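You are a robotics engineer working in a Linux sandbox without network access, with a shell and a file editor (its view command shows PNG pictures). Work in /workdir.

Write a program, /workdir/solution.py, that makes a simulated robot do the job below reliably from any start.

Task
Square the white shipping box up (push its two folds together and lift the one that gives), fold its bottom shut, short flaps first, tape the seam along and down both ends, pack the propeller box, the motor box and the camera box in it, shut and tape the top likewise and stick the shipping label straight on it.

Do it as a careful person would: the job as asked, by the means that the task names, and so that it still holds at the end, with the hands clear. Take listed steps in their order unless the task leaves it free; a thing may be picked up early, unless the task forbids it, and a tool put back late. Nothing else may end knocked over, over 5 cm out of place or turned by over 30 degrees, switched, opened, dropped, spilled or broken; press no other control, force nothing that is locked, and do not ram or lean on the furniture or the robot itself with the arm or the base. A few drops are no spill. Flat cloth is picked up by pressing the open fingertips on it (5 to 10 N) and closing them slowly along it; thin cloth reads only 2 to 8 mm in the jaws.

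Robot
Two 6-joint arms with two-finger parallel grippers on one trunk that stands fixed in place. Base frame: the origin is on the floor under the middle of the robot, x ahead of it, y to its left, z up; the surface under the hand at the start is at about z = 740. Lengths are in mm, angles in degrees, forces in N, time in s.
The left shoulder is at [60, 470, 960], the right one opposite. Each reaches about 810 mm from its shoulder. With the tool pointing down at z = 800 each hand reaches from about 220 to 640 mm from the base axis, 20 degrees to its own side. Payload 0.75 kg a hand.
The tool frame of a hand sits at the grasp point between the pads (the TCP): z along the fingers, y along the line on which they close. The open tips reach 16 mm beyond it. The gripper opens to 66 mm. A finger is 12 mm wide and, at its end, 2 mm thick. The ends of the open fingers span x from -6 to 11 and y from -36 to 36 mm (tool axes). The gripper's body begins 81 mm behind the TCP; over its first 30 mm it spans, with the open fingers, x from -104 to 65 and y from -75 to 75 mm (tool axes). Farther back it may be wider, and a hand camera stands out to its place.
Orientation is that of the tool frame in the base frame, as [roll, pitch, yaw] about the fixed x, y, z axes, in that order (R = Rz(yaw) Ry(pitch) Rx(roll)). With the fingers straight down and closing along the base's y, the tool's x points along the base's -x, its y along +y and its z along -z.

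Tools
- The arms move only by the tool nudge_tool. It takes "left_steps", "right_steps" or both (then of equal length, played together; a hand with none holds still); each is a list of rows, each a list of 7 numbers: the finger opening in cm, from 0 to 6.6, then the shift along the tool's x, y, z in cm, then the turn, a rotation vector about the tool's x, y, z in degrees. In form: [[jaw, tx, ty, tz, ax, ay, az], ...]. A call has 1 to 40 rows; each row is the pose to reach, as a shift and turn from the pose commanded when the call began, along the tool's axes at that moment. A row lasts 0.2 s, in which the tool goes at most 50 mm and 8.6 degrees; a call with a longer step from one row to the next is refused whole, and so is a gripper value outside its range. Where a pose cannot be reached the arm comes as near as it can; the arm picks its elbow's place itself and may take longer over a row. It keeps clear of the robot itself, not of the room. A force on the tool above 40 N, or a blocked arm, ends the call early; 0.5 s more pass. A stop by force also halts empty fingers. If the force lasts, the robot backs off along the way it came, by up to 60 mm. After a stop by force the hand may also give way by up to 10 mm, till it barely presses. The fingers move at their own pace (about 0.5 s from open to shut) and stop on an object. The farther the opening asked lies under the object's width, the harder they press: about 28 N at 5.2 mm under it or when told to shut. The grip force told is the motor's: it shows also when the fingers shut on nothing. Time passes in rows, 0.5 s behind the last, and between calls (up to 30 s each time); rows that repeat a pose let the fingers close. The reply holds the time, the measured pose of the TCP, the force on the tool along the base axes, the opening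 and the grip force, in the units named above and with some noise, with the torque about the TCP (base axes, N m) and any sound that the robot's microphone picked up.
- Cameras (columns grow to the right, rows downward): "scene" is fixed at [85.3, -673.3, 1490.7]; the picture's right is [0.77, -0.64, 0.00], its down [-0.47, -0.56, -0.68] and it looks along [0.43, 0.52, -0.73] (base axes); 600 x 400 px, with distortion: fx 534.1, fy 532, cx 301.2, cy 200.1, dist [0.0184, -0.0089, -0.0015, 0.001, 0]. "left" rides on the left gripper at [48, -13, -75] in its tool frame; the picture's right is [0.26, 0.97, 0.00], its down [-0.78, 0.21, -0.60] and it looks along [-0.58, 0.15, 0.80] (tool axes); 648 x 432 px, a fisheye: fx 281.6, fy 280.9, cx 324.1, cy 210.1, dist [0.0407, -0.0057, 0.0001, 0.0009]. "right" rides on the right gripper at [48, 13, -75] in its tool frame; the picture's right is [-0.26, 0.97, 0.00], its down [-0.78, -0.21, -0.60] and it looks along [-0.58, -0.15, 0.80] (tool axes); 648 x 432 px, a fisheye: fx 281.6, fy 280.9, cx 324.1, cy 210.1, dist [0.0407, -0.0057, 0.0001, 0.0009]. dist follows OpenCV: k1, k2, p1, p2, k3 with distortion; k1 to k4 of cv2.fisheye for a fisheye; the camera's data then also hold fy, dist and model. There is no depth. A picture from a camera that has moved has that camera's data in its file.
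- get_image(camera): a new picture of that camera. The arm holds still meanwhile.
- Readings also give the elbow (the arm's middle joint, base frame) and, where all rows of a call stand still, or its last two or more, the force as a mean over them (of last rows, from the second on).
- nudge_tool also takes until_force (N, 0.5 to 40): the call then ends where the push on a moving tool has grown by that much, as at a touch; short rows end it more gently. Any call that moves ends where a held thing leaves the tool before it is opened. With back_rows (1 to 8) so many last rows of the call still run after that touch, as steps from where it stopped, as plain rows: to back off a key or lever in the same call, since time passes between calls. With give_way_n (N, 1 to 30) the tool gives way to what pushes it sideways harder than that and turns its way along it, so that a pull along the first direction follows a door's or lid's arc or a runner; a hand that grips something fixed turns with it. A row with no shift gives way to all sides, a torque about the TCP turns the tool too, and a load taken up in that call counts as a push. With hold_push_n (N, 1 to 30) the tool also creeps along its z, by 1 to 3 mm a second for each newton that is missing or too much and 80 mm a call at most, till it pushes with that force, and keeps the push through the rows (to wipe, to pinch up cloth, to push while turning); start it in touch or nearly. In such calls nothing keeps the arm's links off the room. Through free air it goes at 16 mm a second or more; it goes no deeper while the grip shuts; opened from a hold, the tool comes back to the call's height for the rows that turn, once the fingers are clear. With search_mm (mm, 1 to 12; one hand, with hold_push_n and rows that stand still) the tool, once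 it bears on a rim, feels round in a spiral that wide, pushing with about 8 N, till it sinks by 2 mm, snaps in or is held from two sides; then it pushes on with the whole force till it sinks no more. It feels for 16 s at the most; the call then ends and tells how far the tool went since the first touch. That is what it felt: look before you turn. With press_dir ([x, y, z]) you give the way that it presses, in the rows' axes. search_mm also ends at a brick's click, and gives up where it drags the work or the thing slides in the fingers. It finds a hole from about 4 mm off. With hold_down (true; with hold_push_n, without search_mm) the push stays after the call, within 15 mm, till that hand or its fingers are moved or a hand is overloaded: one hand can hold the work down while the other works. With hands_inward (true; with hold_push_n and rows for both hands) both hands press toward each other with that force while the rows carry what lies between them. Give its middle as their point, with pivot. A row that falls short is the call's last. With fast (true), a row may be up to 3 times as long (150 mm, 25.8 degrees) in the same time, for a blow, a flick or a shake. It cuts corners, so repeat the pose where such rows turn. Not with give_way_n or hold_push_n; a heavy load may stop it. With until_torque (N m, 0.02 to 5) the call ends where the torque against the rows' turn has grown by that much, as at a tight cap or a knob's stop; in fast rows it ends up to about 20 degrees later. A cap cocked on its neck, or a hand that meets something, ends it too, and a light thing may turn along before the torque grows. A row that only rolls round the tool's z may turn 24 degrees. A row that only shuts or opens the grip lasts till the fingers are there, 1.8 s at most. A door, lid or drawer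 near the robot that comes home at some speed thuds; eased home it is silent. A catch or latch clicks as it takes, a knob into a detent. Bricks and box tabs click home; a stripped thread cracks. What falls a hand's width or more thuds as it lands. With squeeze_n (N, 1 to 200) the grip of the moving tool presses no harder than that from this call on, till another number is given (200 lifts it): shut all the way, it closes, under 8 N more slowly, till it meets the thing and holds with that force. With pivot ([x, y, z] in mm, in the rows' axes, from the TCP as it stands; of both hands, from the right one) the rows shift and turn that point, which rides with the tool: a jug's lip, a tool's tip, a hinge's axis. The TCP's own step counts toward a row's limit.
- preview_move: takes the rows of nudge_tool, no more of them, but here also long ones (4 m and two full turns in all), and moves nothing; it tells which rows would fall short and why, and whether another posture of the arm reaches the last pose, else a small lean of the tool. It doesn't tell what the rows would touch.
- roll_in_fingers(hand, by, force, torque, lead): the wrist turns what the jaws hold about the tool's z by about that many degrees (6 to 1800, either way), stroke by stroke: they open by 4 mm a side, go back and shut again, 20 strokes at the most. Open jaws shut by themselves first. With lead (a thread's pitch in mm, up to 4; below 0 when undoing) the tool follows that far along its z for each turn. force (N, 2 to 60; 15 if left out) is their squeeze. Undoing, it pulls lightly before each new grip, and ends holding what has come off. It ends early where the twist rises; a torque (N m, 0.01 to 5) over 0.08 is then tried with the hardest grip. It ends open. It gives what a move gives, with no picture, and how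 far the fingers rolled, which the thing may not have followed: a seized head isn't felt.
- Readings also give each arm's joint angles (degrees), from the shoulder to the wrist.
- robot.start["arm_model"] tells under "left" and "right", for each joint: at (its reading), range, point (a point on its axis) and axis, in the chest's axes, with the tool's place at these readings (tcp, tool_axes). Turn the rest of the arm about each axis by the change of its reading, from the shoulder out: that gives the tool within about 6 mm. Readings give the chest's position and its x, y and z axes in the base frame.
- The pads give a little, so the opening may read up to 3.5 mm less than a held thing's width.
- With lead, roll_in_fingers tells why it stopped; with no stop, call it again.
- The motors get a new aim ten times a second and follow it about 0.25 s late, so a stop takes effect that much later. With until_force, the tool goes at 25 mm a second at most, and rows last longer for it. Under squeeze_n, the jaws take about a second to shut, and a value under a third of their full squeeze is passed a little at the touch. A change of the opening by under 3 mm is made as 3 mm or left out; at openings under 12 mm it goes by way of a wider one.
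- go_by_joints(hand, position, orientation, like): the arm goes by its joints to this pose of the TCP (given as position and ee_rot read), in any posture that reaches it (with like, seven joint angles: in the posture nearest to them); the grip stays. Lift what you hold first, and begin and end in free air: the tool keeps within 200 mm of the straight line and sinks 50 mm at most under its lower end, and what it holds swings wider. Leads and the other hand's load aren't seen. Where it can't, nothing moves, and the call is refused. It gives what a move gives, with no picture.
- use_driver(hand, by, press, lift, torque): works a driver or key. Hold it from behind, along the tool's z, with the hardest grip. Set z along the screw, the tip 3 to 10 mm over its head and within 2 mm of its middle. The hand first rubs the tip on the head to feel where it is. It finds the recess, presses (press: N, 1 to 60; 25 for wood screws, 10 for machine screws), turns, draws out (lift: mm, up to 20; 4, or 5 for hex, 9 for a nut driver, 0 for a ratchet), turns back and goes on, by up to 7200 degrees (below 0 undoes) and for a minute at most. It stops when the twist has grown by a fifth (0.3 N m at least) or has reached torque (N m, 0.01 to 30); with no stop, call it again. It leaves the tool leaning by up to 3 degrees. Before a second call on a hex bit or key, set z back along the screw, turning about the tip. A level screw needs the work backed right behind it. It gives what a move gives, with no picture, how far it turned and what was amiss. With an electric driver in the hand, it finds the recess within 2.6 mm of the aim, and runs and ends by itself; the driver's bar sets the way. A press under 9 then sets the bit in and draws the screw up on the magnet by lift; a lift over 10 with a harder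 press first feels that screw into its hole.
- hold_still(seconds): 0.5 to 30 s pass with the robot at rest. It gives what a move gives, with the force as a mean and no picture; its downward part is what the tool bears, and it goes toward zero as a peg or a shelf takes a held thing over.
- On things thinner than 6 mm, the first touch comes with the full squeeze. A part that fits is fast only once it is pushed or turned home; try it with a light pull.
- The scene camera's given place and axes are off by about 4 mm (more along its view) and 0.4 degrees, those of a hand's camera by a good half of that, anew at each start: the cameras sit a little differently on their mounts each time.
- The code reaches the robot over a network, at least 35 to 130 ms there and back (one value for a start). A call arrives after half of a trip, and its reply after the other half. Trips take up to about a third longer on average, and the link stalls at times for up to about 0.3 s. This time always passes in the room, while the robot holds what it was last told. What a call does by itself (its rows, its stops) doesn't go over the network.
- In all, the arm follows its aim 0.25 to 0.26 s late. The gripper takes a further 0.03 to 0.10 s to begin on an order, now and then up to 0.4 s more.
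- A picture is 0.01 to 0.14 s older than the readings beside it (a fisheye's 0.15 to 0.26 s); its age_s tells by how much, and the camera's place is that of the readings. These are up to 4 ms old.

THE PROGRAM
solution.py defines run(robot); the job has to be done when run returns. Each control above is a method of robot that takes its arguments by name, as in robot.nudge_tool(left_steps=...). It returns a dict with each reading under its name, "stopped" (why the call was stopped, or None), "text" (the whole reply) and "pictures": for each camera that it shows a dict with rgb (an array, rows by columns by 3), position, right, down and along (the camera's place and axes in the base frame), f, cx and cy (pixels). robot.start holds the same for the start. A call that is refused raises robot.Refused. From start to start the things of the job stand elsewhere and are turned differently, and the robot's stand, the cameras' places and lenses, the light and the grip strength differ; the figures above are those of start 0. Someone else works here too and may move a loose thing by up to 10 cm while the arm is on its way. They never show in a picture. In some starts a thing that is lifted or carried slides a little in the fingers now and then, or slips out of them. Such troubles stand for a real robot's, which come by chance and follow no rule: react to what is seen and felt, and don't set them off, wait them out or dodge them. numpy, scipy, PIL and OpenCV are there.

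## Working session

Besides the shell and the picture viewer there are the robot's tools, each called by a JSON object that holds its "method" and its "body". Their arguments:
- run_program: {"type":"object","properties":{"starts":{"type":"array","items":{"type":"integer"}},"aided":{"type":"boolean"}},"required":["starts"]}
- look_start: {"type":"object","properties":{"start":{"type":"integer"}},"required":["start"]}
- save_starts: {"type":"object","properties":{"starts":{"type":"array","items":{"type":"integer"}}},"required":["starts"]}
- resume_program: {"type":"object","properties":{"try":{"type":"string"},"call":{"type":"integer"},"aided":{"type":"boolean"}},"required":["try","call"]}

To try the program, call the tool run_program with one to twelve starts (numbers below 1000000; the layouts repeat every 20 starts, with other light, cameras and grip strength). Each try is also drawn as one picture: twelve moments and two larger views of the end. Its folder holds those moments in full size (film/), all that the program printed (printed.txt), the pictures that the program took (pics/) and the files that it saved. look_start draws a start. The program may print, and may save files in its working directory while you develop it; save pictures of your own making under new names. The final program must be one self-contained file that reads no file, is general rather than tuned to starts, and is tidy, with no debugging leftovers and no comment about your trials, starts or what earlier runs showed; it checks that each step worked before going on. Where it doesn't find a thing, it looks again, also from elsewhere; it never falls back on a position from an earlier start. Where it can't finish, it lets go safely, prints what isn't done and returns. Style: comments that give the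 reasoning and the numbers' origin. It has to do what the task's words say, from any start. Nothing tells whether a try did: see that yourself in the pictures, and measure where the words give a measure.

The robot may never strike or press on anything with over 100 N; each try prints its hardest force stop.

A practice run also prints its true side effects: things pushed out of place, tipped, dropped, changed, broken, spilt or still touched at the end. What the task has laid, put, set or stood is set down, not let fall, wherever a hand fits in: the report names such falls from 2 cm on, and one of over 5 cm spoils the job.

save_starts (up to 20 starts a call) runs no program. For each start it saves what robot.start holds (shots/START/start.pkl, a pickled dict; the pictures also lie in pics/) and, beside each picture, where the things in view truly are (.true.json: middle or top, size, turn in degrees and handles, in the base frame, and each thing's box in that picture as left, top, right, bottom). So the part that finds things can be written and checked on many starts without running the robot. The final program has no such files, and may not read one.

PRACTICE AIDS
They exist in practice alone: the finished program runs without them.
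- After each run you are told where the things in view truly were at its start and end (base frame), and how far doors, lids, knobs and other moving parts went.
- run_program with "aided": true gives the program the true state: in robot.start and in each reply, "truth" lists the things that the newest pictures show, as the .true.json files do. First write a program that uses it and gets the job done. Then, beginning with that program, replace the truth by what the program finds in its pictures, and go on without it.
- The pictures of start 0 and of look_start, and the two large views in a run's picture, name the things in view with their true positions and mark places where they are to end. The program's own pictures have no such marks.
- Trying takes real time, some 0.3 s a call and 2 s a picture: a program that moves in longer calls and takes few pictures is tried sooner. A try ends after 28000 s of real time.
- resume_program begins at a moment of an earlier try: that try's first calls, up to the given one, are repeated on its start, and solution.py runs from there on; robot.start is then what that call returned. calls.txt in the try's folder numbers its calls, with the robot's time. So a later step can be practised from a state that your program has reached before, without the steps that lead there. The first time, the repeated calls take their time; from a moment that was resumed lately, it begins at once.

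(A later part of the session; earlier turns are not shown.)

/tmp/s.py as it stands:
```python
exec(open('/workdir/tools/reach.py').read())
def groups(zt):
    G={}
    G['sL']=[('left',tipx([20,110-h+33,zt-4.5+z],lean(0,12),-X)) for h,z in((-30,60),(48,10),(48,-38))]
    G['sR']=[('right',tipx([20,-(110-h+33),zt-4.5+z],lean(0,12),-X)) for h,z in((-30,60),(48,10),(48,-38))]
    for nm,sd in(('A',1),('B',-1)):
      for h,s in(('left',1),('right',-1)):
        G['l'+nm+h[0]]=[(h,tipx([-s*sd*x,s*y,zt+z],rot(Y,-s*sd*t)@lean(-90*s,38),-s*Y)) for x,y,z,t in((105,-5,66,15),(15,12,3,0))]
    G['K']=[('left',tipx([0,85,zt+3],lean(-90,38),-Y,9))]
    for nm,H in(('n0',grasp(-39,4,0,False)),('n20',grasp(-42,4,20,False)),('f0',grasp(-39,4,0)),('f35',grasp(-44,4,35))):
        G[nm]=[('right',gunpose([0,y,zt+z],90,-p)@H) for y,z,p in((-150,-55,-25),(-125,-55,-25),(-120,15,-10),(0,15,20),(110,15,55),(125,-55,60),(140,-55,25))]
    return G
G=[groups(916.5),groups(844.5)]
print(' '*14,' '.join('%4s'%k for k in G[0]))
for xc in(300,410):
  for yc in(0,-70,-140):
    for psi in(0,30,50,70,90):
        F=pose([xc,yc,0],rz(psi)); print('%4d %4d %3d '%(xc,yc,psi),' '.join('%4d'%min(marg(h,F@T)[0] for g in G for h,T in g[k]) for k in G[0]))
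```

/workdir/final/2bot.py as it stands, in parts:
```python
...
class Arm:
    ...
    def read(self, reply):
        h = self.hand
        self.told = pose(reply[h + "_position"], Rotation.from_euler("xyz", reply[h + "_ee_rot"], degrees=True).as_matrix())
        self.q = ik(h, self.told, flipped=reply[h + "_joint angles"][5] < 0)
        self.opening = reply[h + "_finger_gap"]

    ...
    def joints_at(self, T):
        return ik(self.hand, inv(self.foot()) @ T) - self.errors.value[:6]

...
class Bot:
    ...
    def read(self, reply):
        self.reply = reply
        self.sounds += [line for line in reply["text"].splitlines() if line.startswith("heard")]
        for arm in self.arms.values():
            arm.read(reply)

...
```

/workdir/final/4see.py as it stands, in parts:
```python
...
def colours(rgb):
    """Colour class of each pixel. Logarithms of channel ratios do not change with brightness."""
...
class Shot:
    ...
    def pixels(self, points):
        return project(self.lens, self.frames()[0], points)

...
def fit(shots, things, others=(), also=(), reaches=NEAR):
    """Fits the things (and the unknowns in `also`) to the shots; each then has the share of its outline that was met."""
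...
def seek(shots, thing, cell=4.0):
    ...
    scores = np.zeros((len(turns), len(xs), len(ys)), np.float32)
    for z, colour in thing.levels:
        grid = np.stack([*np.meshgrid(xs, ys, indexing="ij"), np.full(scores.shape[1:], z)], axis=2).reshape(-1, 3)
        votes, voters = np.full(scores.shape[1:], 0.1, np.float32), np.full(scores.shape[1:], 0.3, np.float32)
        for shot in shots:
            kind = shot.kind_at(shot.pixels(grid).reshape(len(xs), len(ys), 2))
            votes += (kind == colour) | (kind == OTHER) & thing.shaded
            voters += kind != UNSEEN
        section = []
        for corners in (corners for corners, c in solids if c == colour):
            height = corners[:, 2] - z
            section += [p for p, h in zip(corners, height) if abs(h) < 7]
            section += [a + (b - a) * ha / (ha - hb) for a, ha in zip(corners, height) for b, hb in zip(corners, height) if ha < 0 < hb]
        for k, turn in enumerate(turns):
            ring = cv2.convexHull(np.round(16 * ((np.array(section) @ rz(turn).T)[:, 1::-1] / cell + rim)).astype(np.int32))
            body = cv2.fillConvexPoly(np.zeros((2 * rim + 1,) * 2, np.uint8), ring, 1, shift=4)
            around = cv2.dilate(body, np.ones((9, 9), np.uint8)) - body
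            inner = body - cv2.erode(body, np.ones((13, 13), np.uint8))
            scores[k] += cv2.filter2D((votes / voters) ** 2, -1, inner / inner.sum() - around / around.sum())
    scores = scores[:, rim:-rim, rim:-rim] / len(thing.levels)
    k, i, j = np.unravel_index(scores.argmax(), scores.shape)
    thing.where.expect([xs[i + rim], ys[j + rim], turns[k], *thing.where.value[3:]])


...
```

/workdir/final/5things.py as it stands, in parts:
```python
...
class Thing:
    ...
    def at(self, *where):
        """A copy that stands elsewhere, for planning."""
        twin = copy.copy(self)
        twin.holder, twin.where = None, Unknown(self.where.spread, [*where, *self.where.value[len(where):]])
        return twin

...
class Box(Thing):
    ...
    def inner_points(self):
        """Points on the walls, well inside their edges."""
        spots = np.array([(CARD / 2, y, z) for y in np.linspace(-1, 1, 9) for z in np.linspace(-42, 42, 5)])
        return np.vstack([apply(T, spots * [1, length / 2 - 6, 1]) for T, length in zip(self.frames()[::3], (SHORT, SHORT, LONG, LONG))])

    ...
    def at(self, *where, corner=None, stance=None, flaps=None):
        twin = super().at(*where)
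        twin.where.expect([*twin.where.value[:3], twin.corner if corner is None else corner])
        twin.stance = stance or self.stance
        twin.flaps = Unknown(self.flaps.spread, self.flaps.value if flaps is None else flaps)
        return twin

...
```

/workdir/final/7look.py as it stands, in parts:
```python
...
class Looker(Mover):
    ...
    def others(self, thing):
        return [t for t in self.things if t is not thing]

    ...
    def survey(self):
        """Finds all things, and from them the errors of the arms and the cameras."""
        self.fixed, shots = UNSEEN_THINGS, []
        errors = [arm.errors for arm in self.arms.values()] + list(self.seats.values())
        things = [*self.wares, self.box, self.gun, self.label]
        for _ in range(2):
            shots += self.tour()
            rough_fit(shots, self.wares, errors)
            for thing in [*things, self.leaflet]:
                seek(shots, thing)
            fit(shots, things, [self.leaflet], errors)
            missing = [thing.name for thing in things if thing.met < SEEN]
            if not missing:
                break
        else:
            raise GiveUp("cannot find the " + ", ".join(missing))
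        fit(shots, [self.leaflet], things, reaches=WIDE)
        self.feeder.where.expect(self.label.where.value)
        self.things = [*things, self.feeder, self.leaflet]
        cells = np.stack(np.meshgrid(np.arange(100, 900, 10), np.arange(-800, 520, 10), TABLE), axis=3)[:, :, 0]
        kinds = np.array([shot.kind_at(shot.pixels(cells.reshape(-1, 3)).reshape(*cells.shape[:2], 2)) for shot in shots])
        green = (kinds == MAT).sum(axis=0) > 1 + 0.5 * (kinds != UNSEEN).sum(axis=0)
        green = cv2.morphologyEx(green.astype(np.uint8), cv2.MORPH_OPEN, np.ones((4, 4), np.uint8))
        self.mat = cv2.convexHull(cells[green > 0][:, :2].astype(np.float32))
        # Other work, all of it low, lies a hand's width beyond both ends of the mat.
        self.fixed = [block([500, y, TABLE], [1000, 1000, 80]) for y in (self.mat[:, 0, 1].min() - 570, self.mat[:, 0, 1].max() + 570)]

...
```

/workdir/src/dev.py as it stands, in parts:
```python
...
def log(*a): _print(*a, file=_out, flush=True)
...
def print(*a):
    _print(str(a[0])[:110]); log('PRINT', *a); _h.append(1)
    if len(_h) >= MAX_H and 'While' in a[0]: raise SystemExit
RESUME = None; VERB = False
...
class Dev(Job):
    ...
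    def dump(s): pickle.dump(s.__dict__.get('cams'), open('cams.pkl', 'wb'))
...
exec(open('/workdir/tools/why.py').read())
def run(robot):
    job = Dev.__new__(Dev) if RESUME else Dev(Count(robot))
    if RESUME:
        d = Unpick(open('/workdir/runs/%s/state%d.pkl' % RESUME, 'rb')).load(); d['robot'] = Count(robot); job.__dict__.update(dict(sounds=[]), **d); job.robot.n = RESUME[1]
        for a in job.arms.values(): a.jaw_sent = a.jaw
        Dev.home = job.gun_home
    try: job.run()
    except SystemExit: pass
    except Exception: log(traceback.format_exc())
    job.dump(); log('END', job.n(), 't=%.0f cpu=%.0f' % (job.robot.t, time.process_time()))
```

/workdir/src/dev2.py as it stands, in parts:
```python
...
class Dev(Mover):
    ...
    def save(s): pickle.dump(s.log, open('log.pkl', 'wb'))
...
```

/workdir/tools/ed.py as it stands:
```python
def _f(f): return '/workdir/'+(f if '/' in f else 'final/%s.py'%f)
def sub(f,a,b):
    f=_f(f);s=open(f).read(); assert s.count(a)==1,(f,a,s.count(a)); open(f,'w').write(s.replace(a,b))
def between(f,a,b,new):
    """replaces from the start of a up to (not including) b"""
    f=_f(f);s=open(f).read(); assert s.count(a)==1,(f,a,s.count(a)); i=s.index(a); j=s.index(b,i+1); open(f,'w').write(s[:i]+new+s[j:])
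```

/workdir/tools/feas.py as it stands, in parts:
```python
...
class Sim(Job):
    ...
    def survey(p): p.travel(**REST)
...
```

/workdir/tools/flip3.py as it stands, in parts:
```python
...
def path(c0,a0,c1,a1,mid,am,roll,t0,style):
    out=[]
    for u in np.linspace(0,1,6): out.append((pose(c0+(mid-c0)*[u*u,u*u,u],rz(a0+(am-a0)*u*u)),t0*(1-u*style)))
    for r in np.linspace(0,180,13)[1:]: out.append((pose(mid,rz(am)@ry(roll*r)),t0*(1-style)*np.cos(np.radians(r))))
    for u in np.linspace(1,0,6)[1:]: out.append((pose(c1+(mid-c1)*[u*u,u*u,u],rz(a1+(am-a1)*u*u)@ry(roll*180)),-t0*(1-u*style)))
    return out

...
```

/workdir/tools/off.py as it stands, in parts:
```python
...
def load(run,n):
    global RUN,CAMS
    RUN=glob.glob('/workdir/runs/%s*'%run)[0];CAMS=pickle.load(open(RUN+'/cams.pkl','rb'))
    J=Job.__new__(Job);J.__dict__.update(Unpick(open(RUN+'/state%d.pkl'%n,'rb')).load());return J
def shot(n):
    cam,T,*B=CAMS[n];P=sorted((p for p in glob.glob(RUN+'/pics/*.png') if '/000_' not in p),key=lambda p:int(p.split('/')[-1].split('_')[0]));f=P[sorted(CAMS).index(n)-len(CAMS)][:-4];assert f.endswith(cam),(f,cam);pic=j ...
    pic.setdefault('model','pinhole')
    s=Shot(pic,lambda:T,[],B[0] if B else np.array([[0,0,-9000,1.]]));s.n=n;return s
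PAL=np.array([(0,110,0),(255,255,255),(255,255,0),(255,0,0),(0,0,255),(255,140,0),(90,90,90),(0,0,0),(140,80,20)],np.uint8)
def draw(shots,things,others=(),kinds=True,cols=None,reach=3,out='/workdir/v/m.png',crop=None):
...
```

View /workdir/v/m.png

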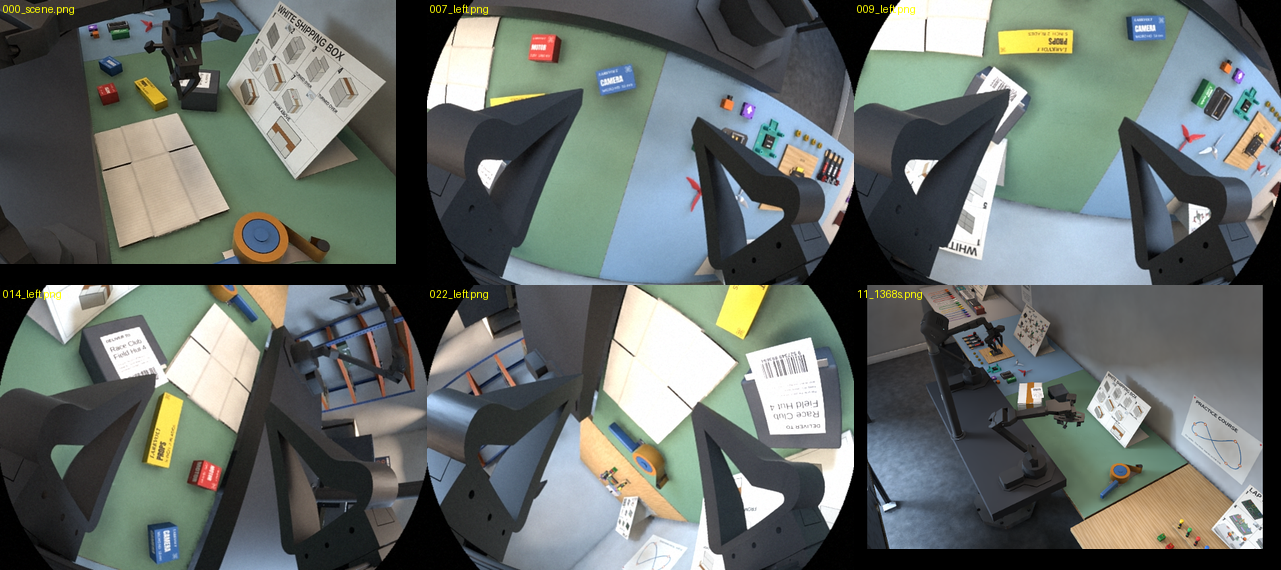

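```bash
cd /workdir; cat > /tmp/c.py <<'EOF'
exec(open('/workdir/tools/off.py').read())
P='/workdir/runs/092_start43/pics/'
ims=[]
for f in ('000_scene','007_left','009_left','039_right','046_right','014_left'):
    a=np.array(Image.open(P+f+'.png').convert('RGB'));k=PAL[colours(a)]
    ims.append(np.pad(k,((0,432-a.shape[0]),(0,648-a.shape[1]),(0,0))))
Image.fromarray(np.vstack([np.hstack(ims[:3]),np.hstack(ims[3:])])).resize((1280,569)).save('/workdir/v/m.png')
a=np.array(Image.open(P+'007_left.png').convert('RGB')).astype(float)
for n,(x,y) in dict(bluemat=(380,260),bluemat2=(330,350),cam=(300,138),mat=(280,250)).items():
    c=a[y-2:y+3,x-2:x+3].mean((0,1));l=np.log(c+4);print(n,c,np.round([l[0]-l[1],l[2]-l[1]],2).tolist())
EOF
python3 /tmp/c.py
```

```text
bluemat [148.3 175.9 201.6] [-0.17, 0.13]
bluemat2 [146.6 180.6 216.3] [-0.2, 0.18]
cam [ 79.1  98.2 102.9] [-0.21, 0.05]
mat [128.7 158.8 131.1] [-0.2, -0.19]
```

View /workdir/v/m.png

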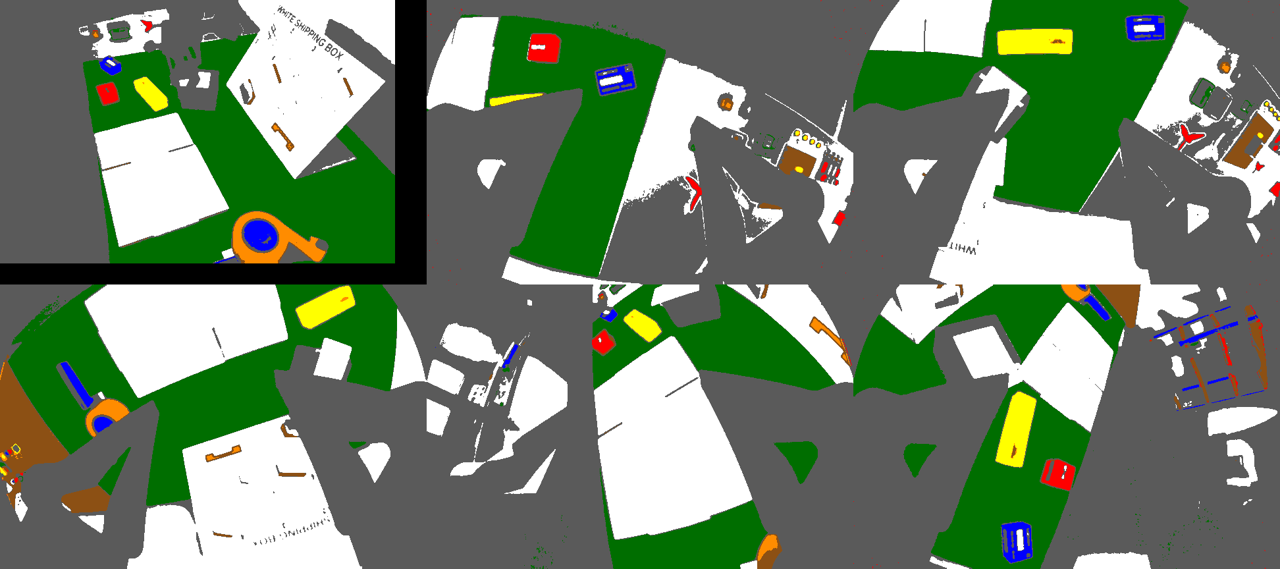

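{"method": "save_starts", "body": {"starts": [43]}}

```text
shots/43: start.pkl, pics/000_scene.true.json, pics/000_right.true.json, pics/000_left.true.json
```

```bash
cd /workdir; cat > tools/sv8.py <<'EOF'
"""replays a run's survey offline: sv8.py RUN START"""
exec(open('/workdir/tools/off.py').read())
class R0:
    def __init__(s,run,k):
        d=glob.glob('/workdir/runs/%s*'%run)[0]
        s.start=pickle.load(open(d+'/start.pkl' if os.path.exists(d+'/start.pkl') else '/workdir/shots/%d/start.pkl'%k,'rb'))
        s.files=sorted((p for p in glob.glob(d+'/pics/*.png') if '/000_' not in p),key=lambda p:int(p.split('/')[-1].split('_')[0]))
    def get_image(s,camera):
        f=s.files.pop(0)[:-4];assert f.endswith(camera),f;pic=json.load(open(f+'.json'));pic['rgb']=np.array(Image.open(f+'.png').convert('RGB'));pic.setdefault('model','pinhole')
        return {'pictures':{camera:pic}}
class Off(Job):
    def travel(s,**poses):
        for h,T in poses.items(): s.arms[h].q=s.arms[h].joints_at(T)
    def tour(s):
        s.shots=super().tour();return s.shots
if __name__=='__main__':
    J=Off(R0(sys.argv[1],int(sys.argv[2])))
    _seek=seek
    def seek(shots,t):
        a=t.where.value.copy();_seek(shots,t);print(t.name,a,t.where.value)
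    try: J.survey()
    except GiveUp as e: print(e)
    for t in [*J.wares,J.box,J.gun,J.label]: print(t.name,t.where.value,'%.2f'%t.met)
EOF
python3 tools/sv8.py 092_start43 43
```

```text
propeller box [356.6  79.7  -0. ] [356.  82. -75.]
motor box [225.7 113.5  -0. ] [224. 114. -80.]
camera box [255.9 274.2  -0. ] [260. 234.  45.]
shipping box [0. 0. 0. 2.] [ 300. -138.    3.    2.]
tape gun [0. 0. 0.] [ 418. -434.   27.]
label [0. 0. 0.] [478.  40. -24.]
leaflet [0. 0. 0.] [ 712. -128.    6.]
propeller box [358.5  82.   -0. ] [360.  82. -75.]
motor box [227.2 115.2  -0. ] [228. 114. -80.]
camera box [256.8 276.3  -0. ] [264. 242.  45.]
shipping box [ 302.7 -137.5    3.7    2.7] [ 304.  -138.     3.     2.7]
tape gun [ 406.5 -428.3   32.8] [ 434. -478.    3.]
label [482.2  40.6 -24.3] [482.  40. -24.]
leaflet [ 712. -128.    6.] [ 720. -132.    6.]
cannot find the camera box
propeller box [361.2  84.3 -73.6] 0.87
motor box [231.5 117.  -81.9] 0.78
camera box [253.6 263.8  28.3] 0.22
shipping box [ 304.2 -136.5    3.9    2.6] 0.82
tape gun [ 437.7 -493.1    3. ] 0.64
label [483.3  42.  -24.1] 0.80
```

```bash
cd /workdir; cat > /tmp/e.py <<'EOF'
exec(open('/workdir/tools/ed.py').read())
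sub('4see','''        section = []
''','''        # Closing fills in the lettering.
        cover, section = cv2.morphologyEx(votes / voters, cv2.MORPH_CLOSE, np.ones((6, 6), np.uint8)), []
''')
sub('4see','cv2.filter2D((votes / voters) ** 2,','cv2.filter2D(cover ** 2,')
sub('4see','np.ones((6, 6), np.uint8)), []','np.ones((7, 7), np.uint8)), []')
sub('7look','''            for thing in [*things, self.leaflet]:
                seek(shots, thing)
            fit(shots, things, [self.leaflet], errors)
''','''            # The boxes, which both hands see, correct the arms so far that the rest can be found.
            for group in (things[:4], things):
                for thing in [*group, self.leaflet]:
                    if thing.met < 0.6:
                        seek(shots, thing)
                fit(shots, group, [self.leaflet], errors)
''')
EOF
python3 /tmp/e.py; python3 tools/sv8.py 092_start43 43; python3 - <<'EOF'
s=open('/workdir/src/dev.py').read()
s=s.replace("def run(robot):\n","def run(robot):\n    if not RESUME: pickle.dump({k: v if k != 'pictures' else {c: {a: b for a, b in p.items() if a != 'rgb'} for c, p in v.items()} for k, v in robot.start.items()}, open('start.pkl', 'wb'))\n")
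open('/workdir/src/dev.py','w').write(s)
EOF
cat > /tmp/c.py <<'EOF'
exec(open('/workdir/tools/off.py').read())
J=load('092_start42',220)
ns=[n for n in CAMS if 211<n<218 or 220<n<226];print([(n,CAMS[n][0]) for n in ns])
S=[shot(n) for n in ns[-2:]]
g=J.box.at();print(g.where.value);fit(S,[g],J.others(J.box));print(g.where.value,g.met)
for s in S:
    for p in s.pixels(J.box.inner_points()): cv2.circle(s.rgb,tuple(p.astype(int).tolist()),1,(255,0,0))
draw(S,[J.box],J.others(J.box))
EOF
python3 /tmp/c.py
```

```text
propeller box [356.6  79.7  -0. ] [356.  82. -75.]
motor box [225.7 113.5  -0. ] [224. 114. -80.]
camera box [255.9 274.2  -0. ] [252. 266. -55.]
shipping box [0. 0. 0. 2.] [ 300. -138.    3.    2.]
leaflet [0. 0. 0.] [ 716. -132.    3.]
camera box [257.5 278.8 -61.7] [256. 274. -55.]
tape gun [0. 0. 0.] [ 434. -486.   -1.]
label [0. 0. 0.] [482.  40. -24.]
leaflet [ 716. -132.    3.] [ 720. -136.    3.]
propeller box [361.2  83.8 -73.7] 0.86
motor box [231.5 116.5 -81.9] 0.77
camera box [258.4 278.1 -61.7] 0.54
shipping box [ 304.1 -137.     3.8    2.7] 0.79
tape gun [ 437.6 -493.6    2.9] 0.63
label [483.1  41.3 -24.1] 0.79
[(214, 'right'), (215, 'scene'), (223, 'right'), (224, 'scene')]
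[375.2 -33.1  -7.3  39.8]
[375.4 -43.3  -7.8  41.3] 0.5235294117647059
```

View /workdir/v/m.png

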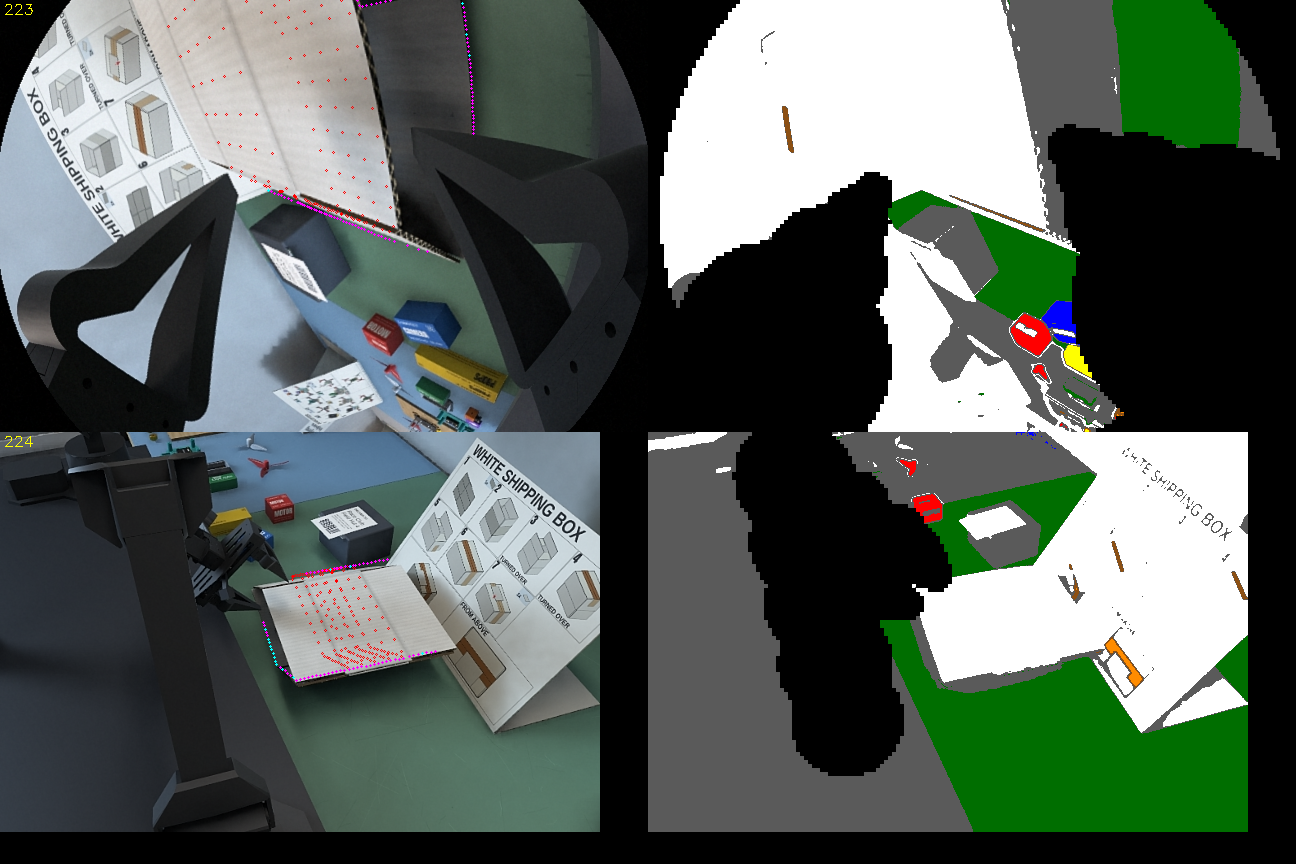

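```bash
cd /workdir; ls; wc -l final/*.py; cat r.sh b.sh tools/lg.sh
```

```text
__pycache__
b.sh
final
final_bak10
out.txt
pics
r.sh
runs
shots
solution.py
src
start0
tools
v
   193 final/1geo.py
   190 final/2bot.py
   271 final/3plan.py
   306 final/4see.py
   244 final/5things.py
   476 final/6acts.py
   173 final/7look.py
   153 final/8plan.py
   271 final/9job.py
  2277 total
#!/bin/bash
# r.sh [run call [stop_at]]: dev build
cd /workdir; : > /tmp/r.py
[ -n "$1" ] && [ "$1" != - ] && echo "RESUME = ('$(basename $(ls -d runs/$1*|head -1))', $2)" >> /tmp/r.py
[ -n "$3" ] && echo "STOP_AT = \"$3\"" >> /tmp/r.py
./b.sh final/*.py src/dev.py /tmp/r.py $EXTRA
#!/bin/bash
cd /workdir; cat "$@" > solution.py; python3 -m py_compile solution.py && echo built $(wc -l < solution.py)
#!/bin/bash
# lg.sh run_start from to : compact log between call numbers
f=$(ls -d /workdir/runs/$1* | head -1)/out.txt
sed -E 's/ +/ /g; s/\(the readings are.*//; s/; the commanded pose.*//; s/ (BB|FB|LB|RB|BW|RW)=[0-9]+//g; s/ t=[0-9]+//; s/the force on the tool passed its limit//' $f | awk -v a=${2:-0} -v b=${3:-9999} '{ if ($1 ~ /^[0-9]+$/) n=$1; else if ($1=="STEP"||$1=="call") n=$2; if ($2 ~ /^(left|right)$/) n=m; m=n; if (n+0>=a && n+0<=b) print }' | cut -c1-${W:-170}
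```

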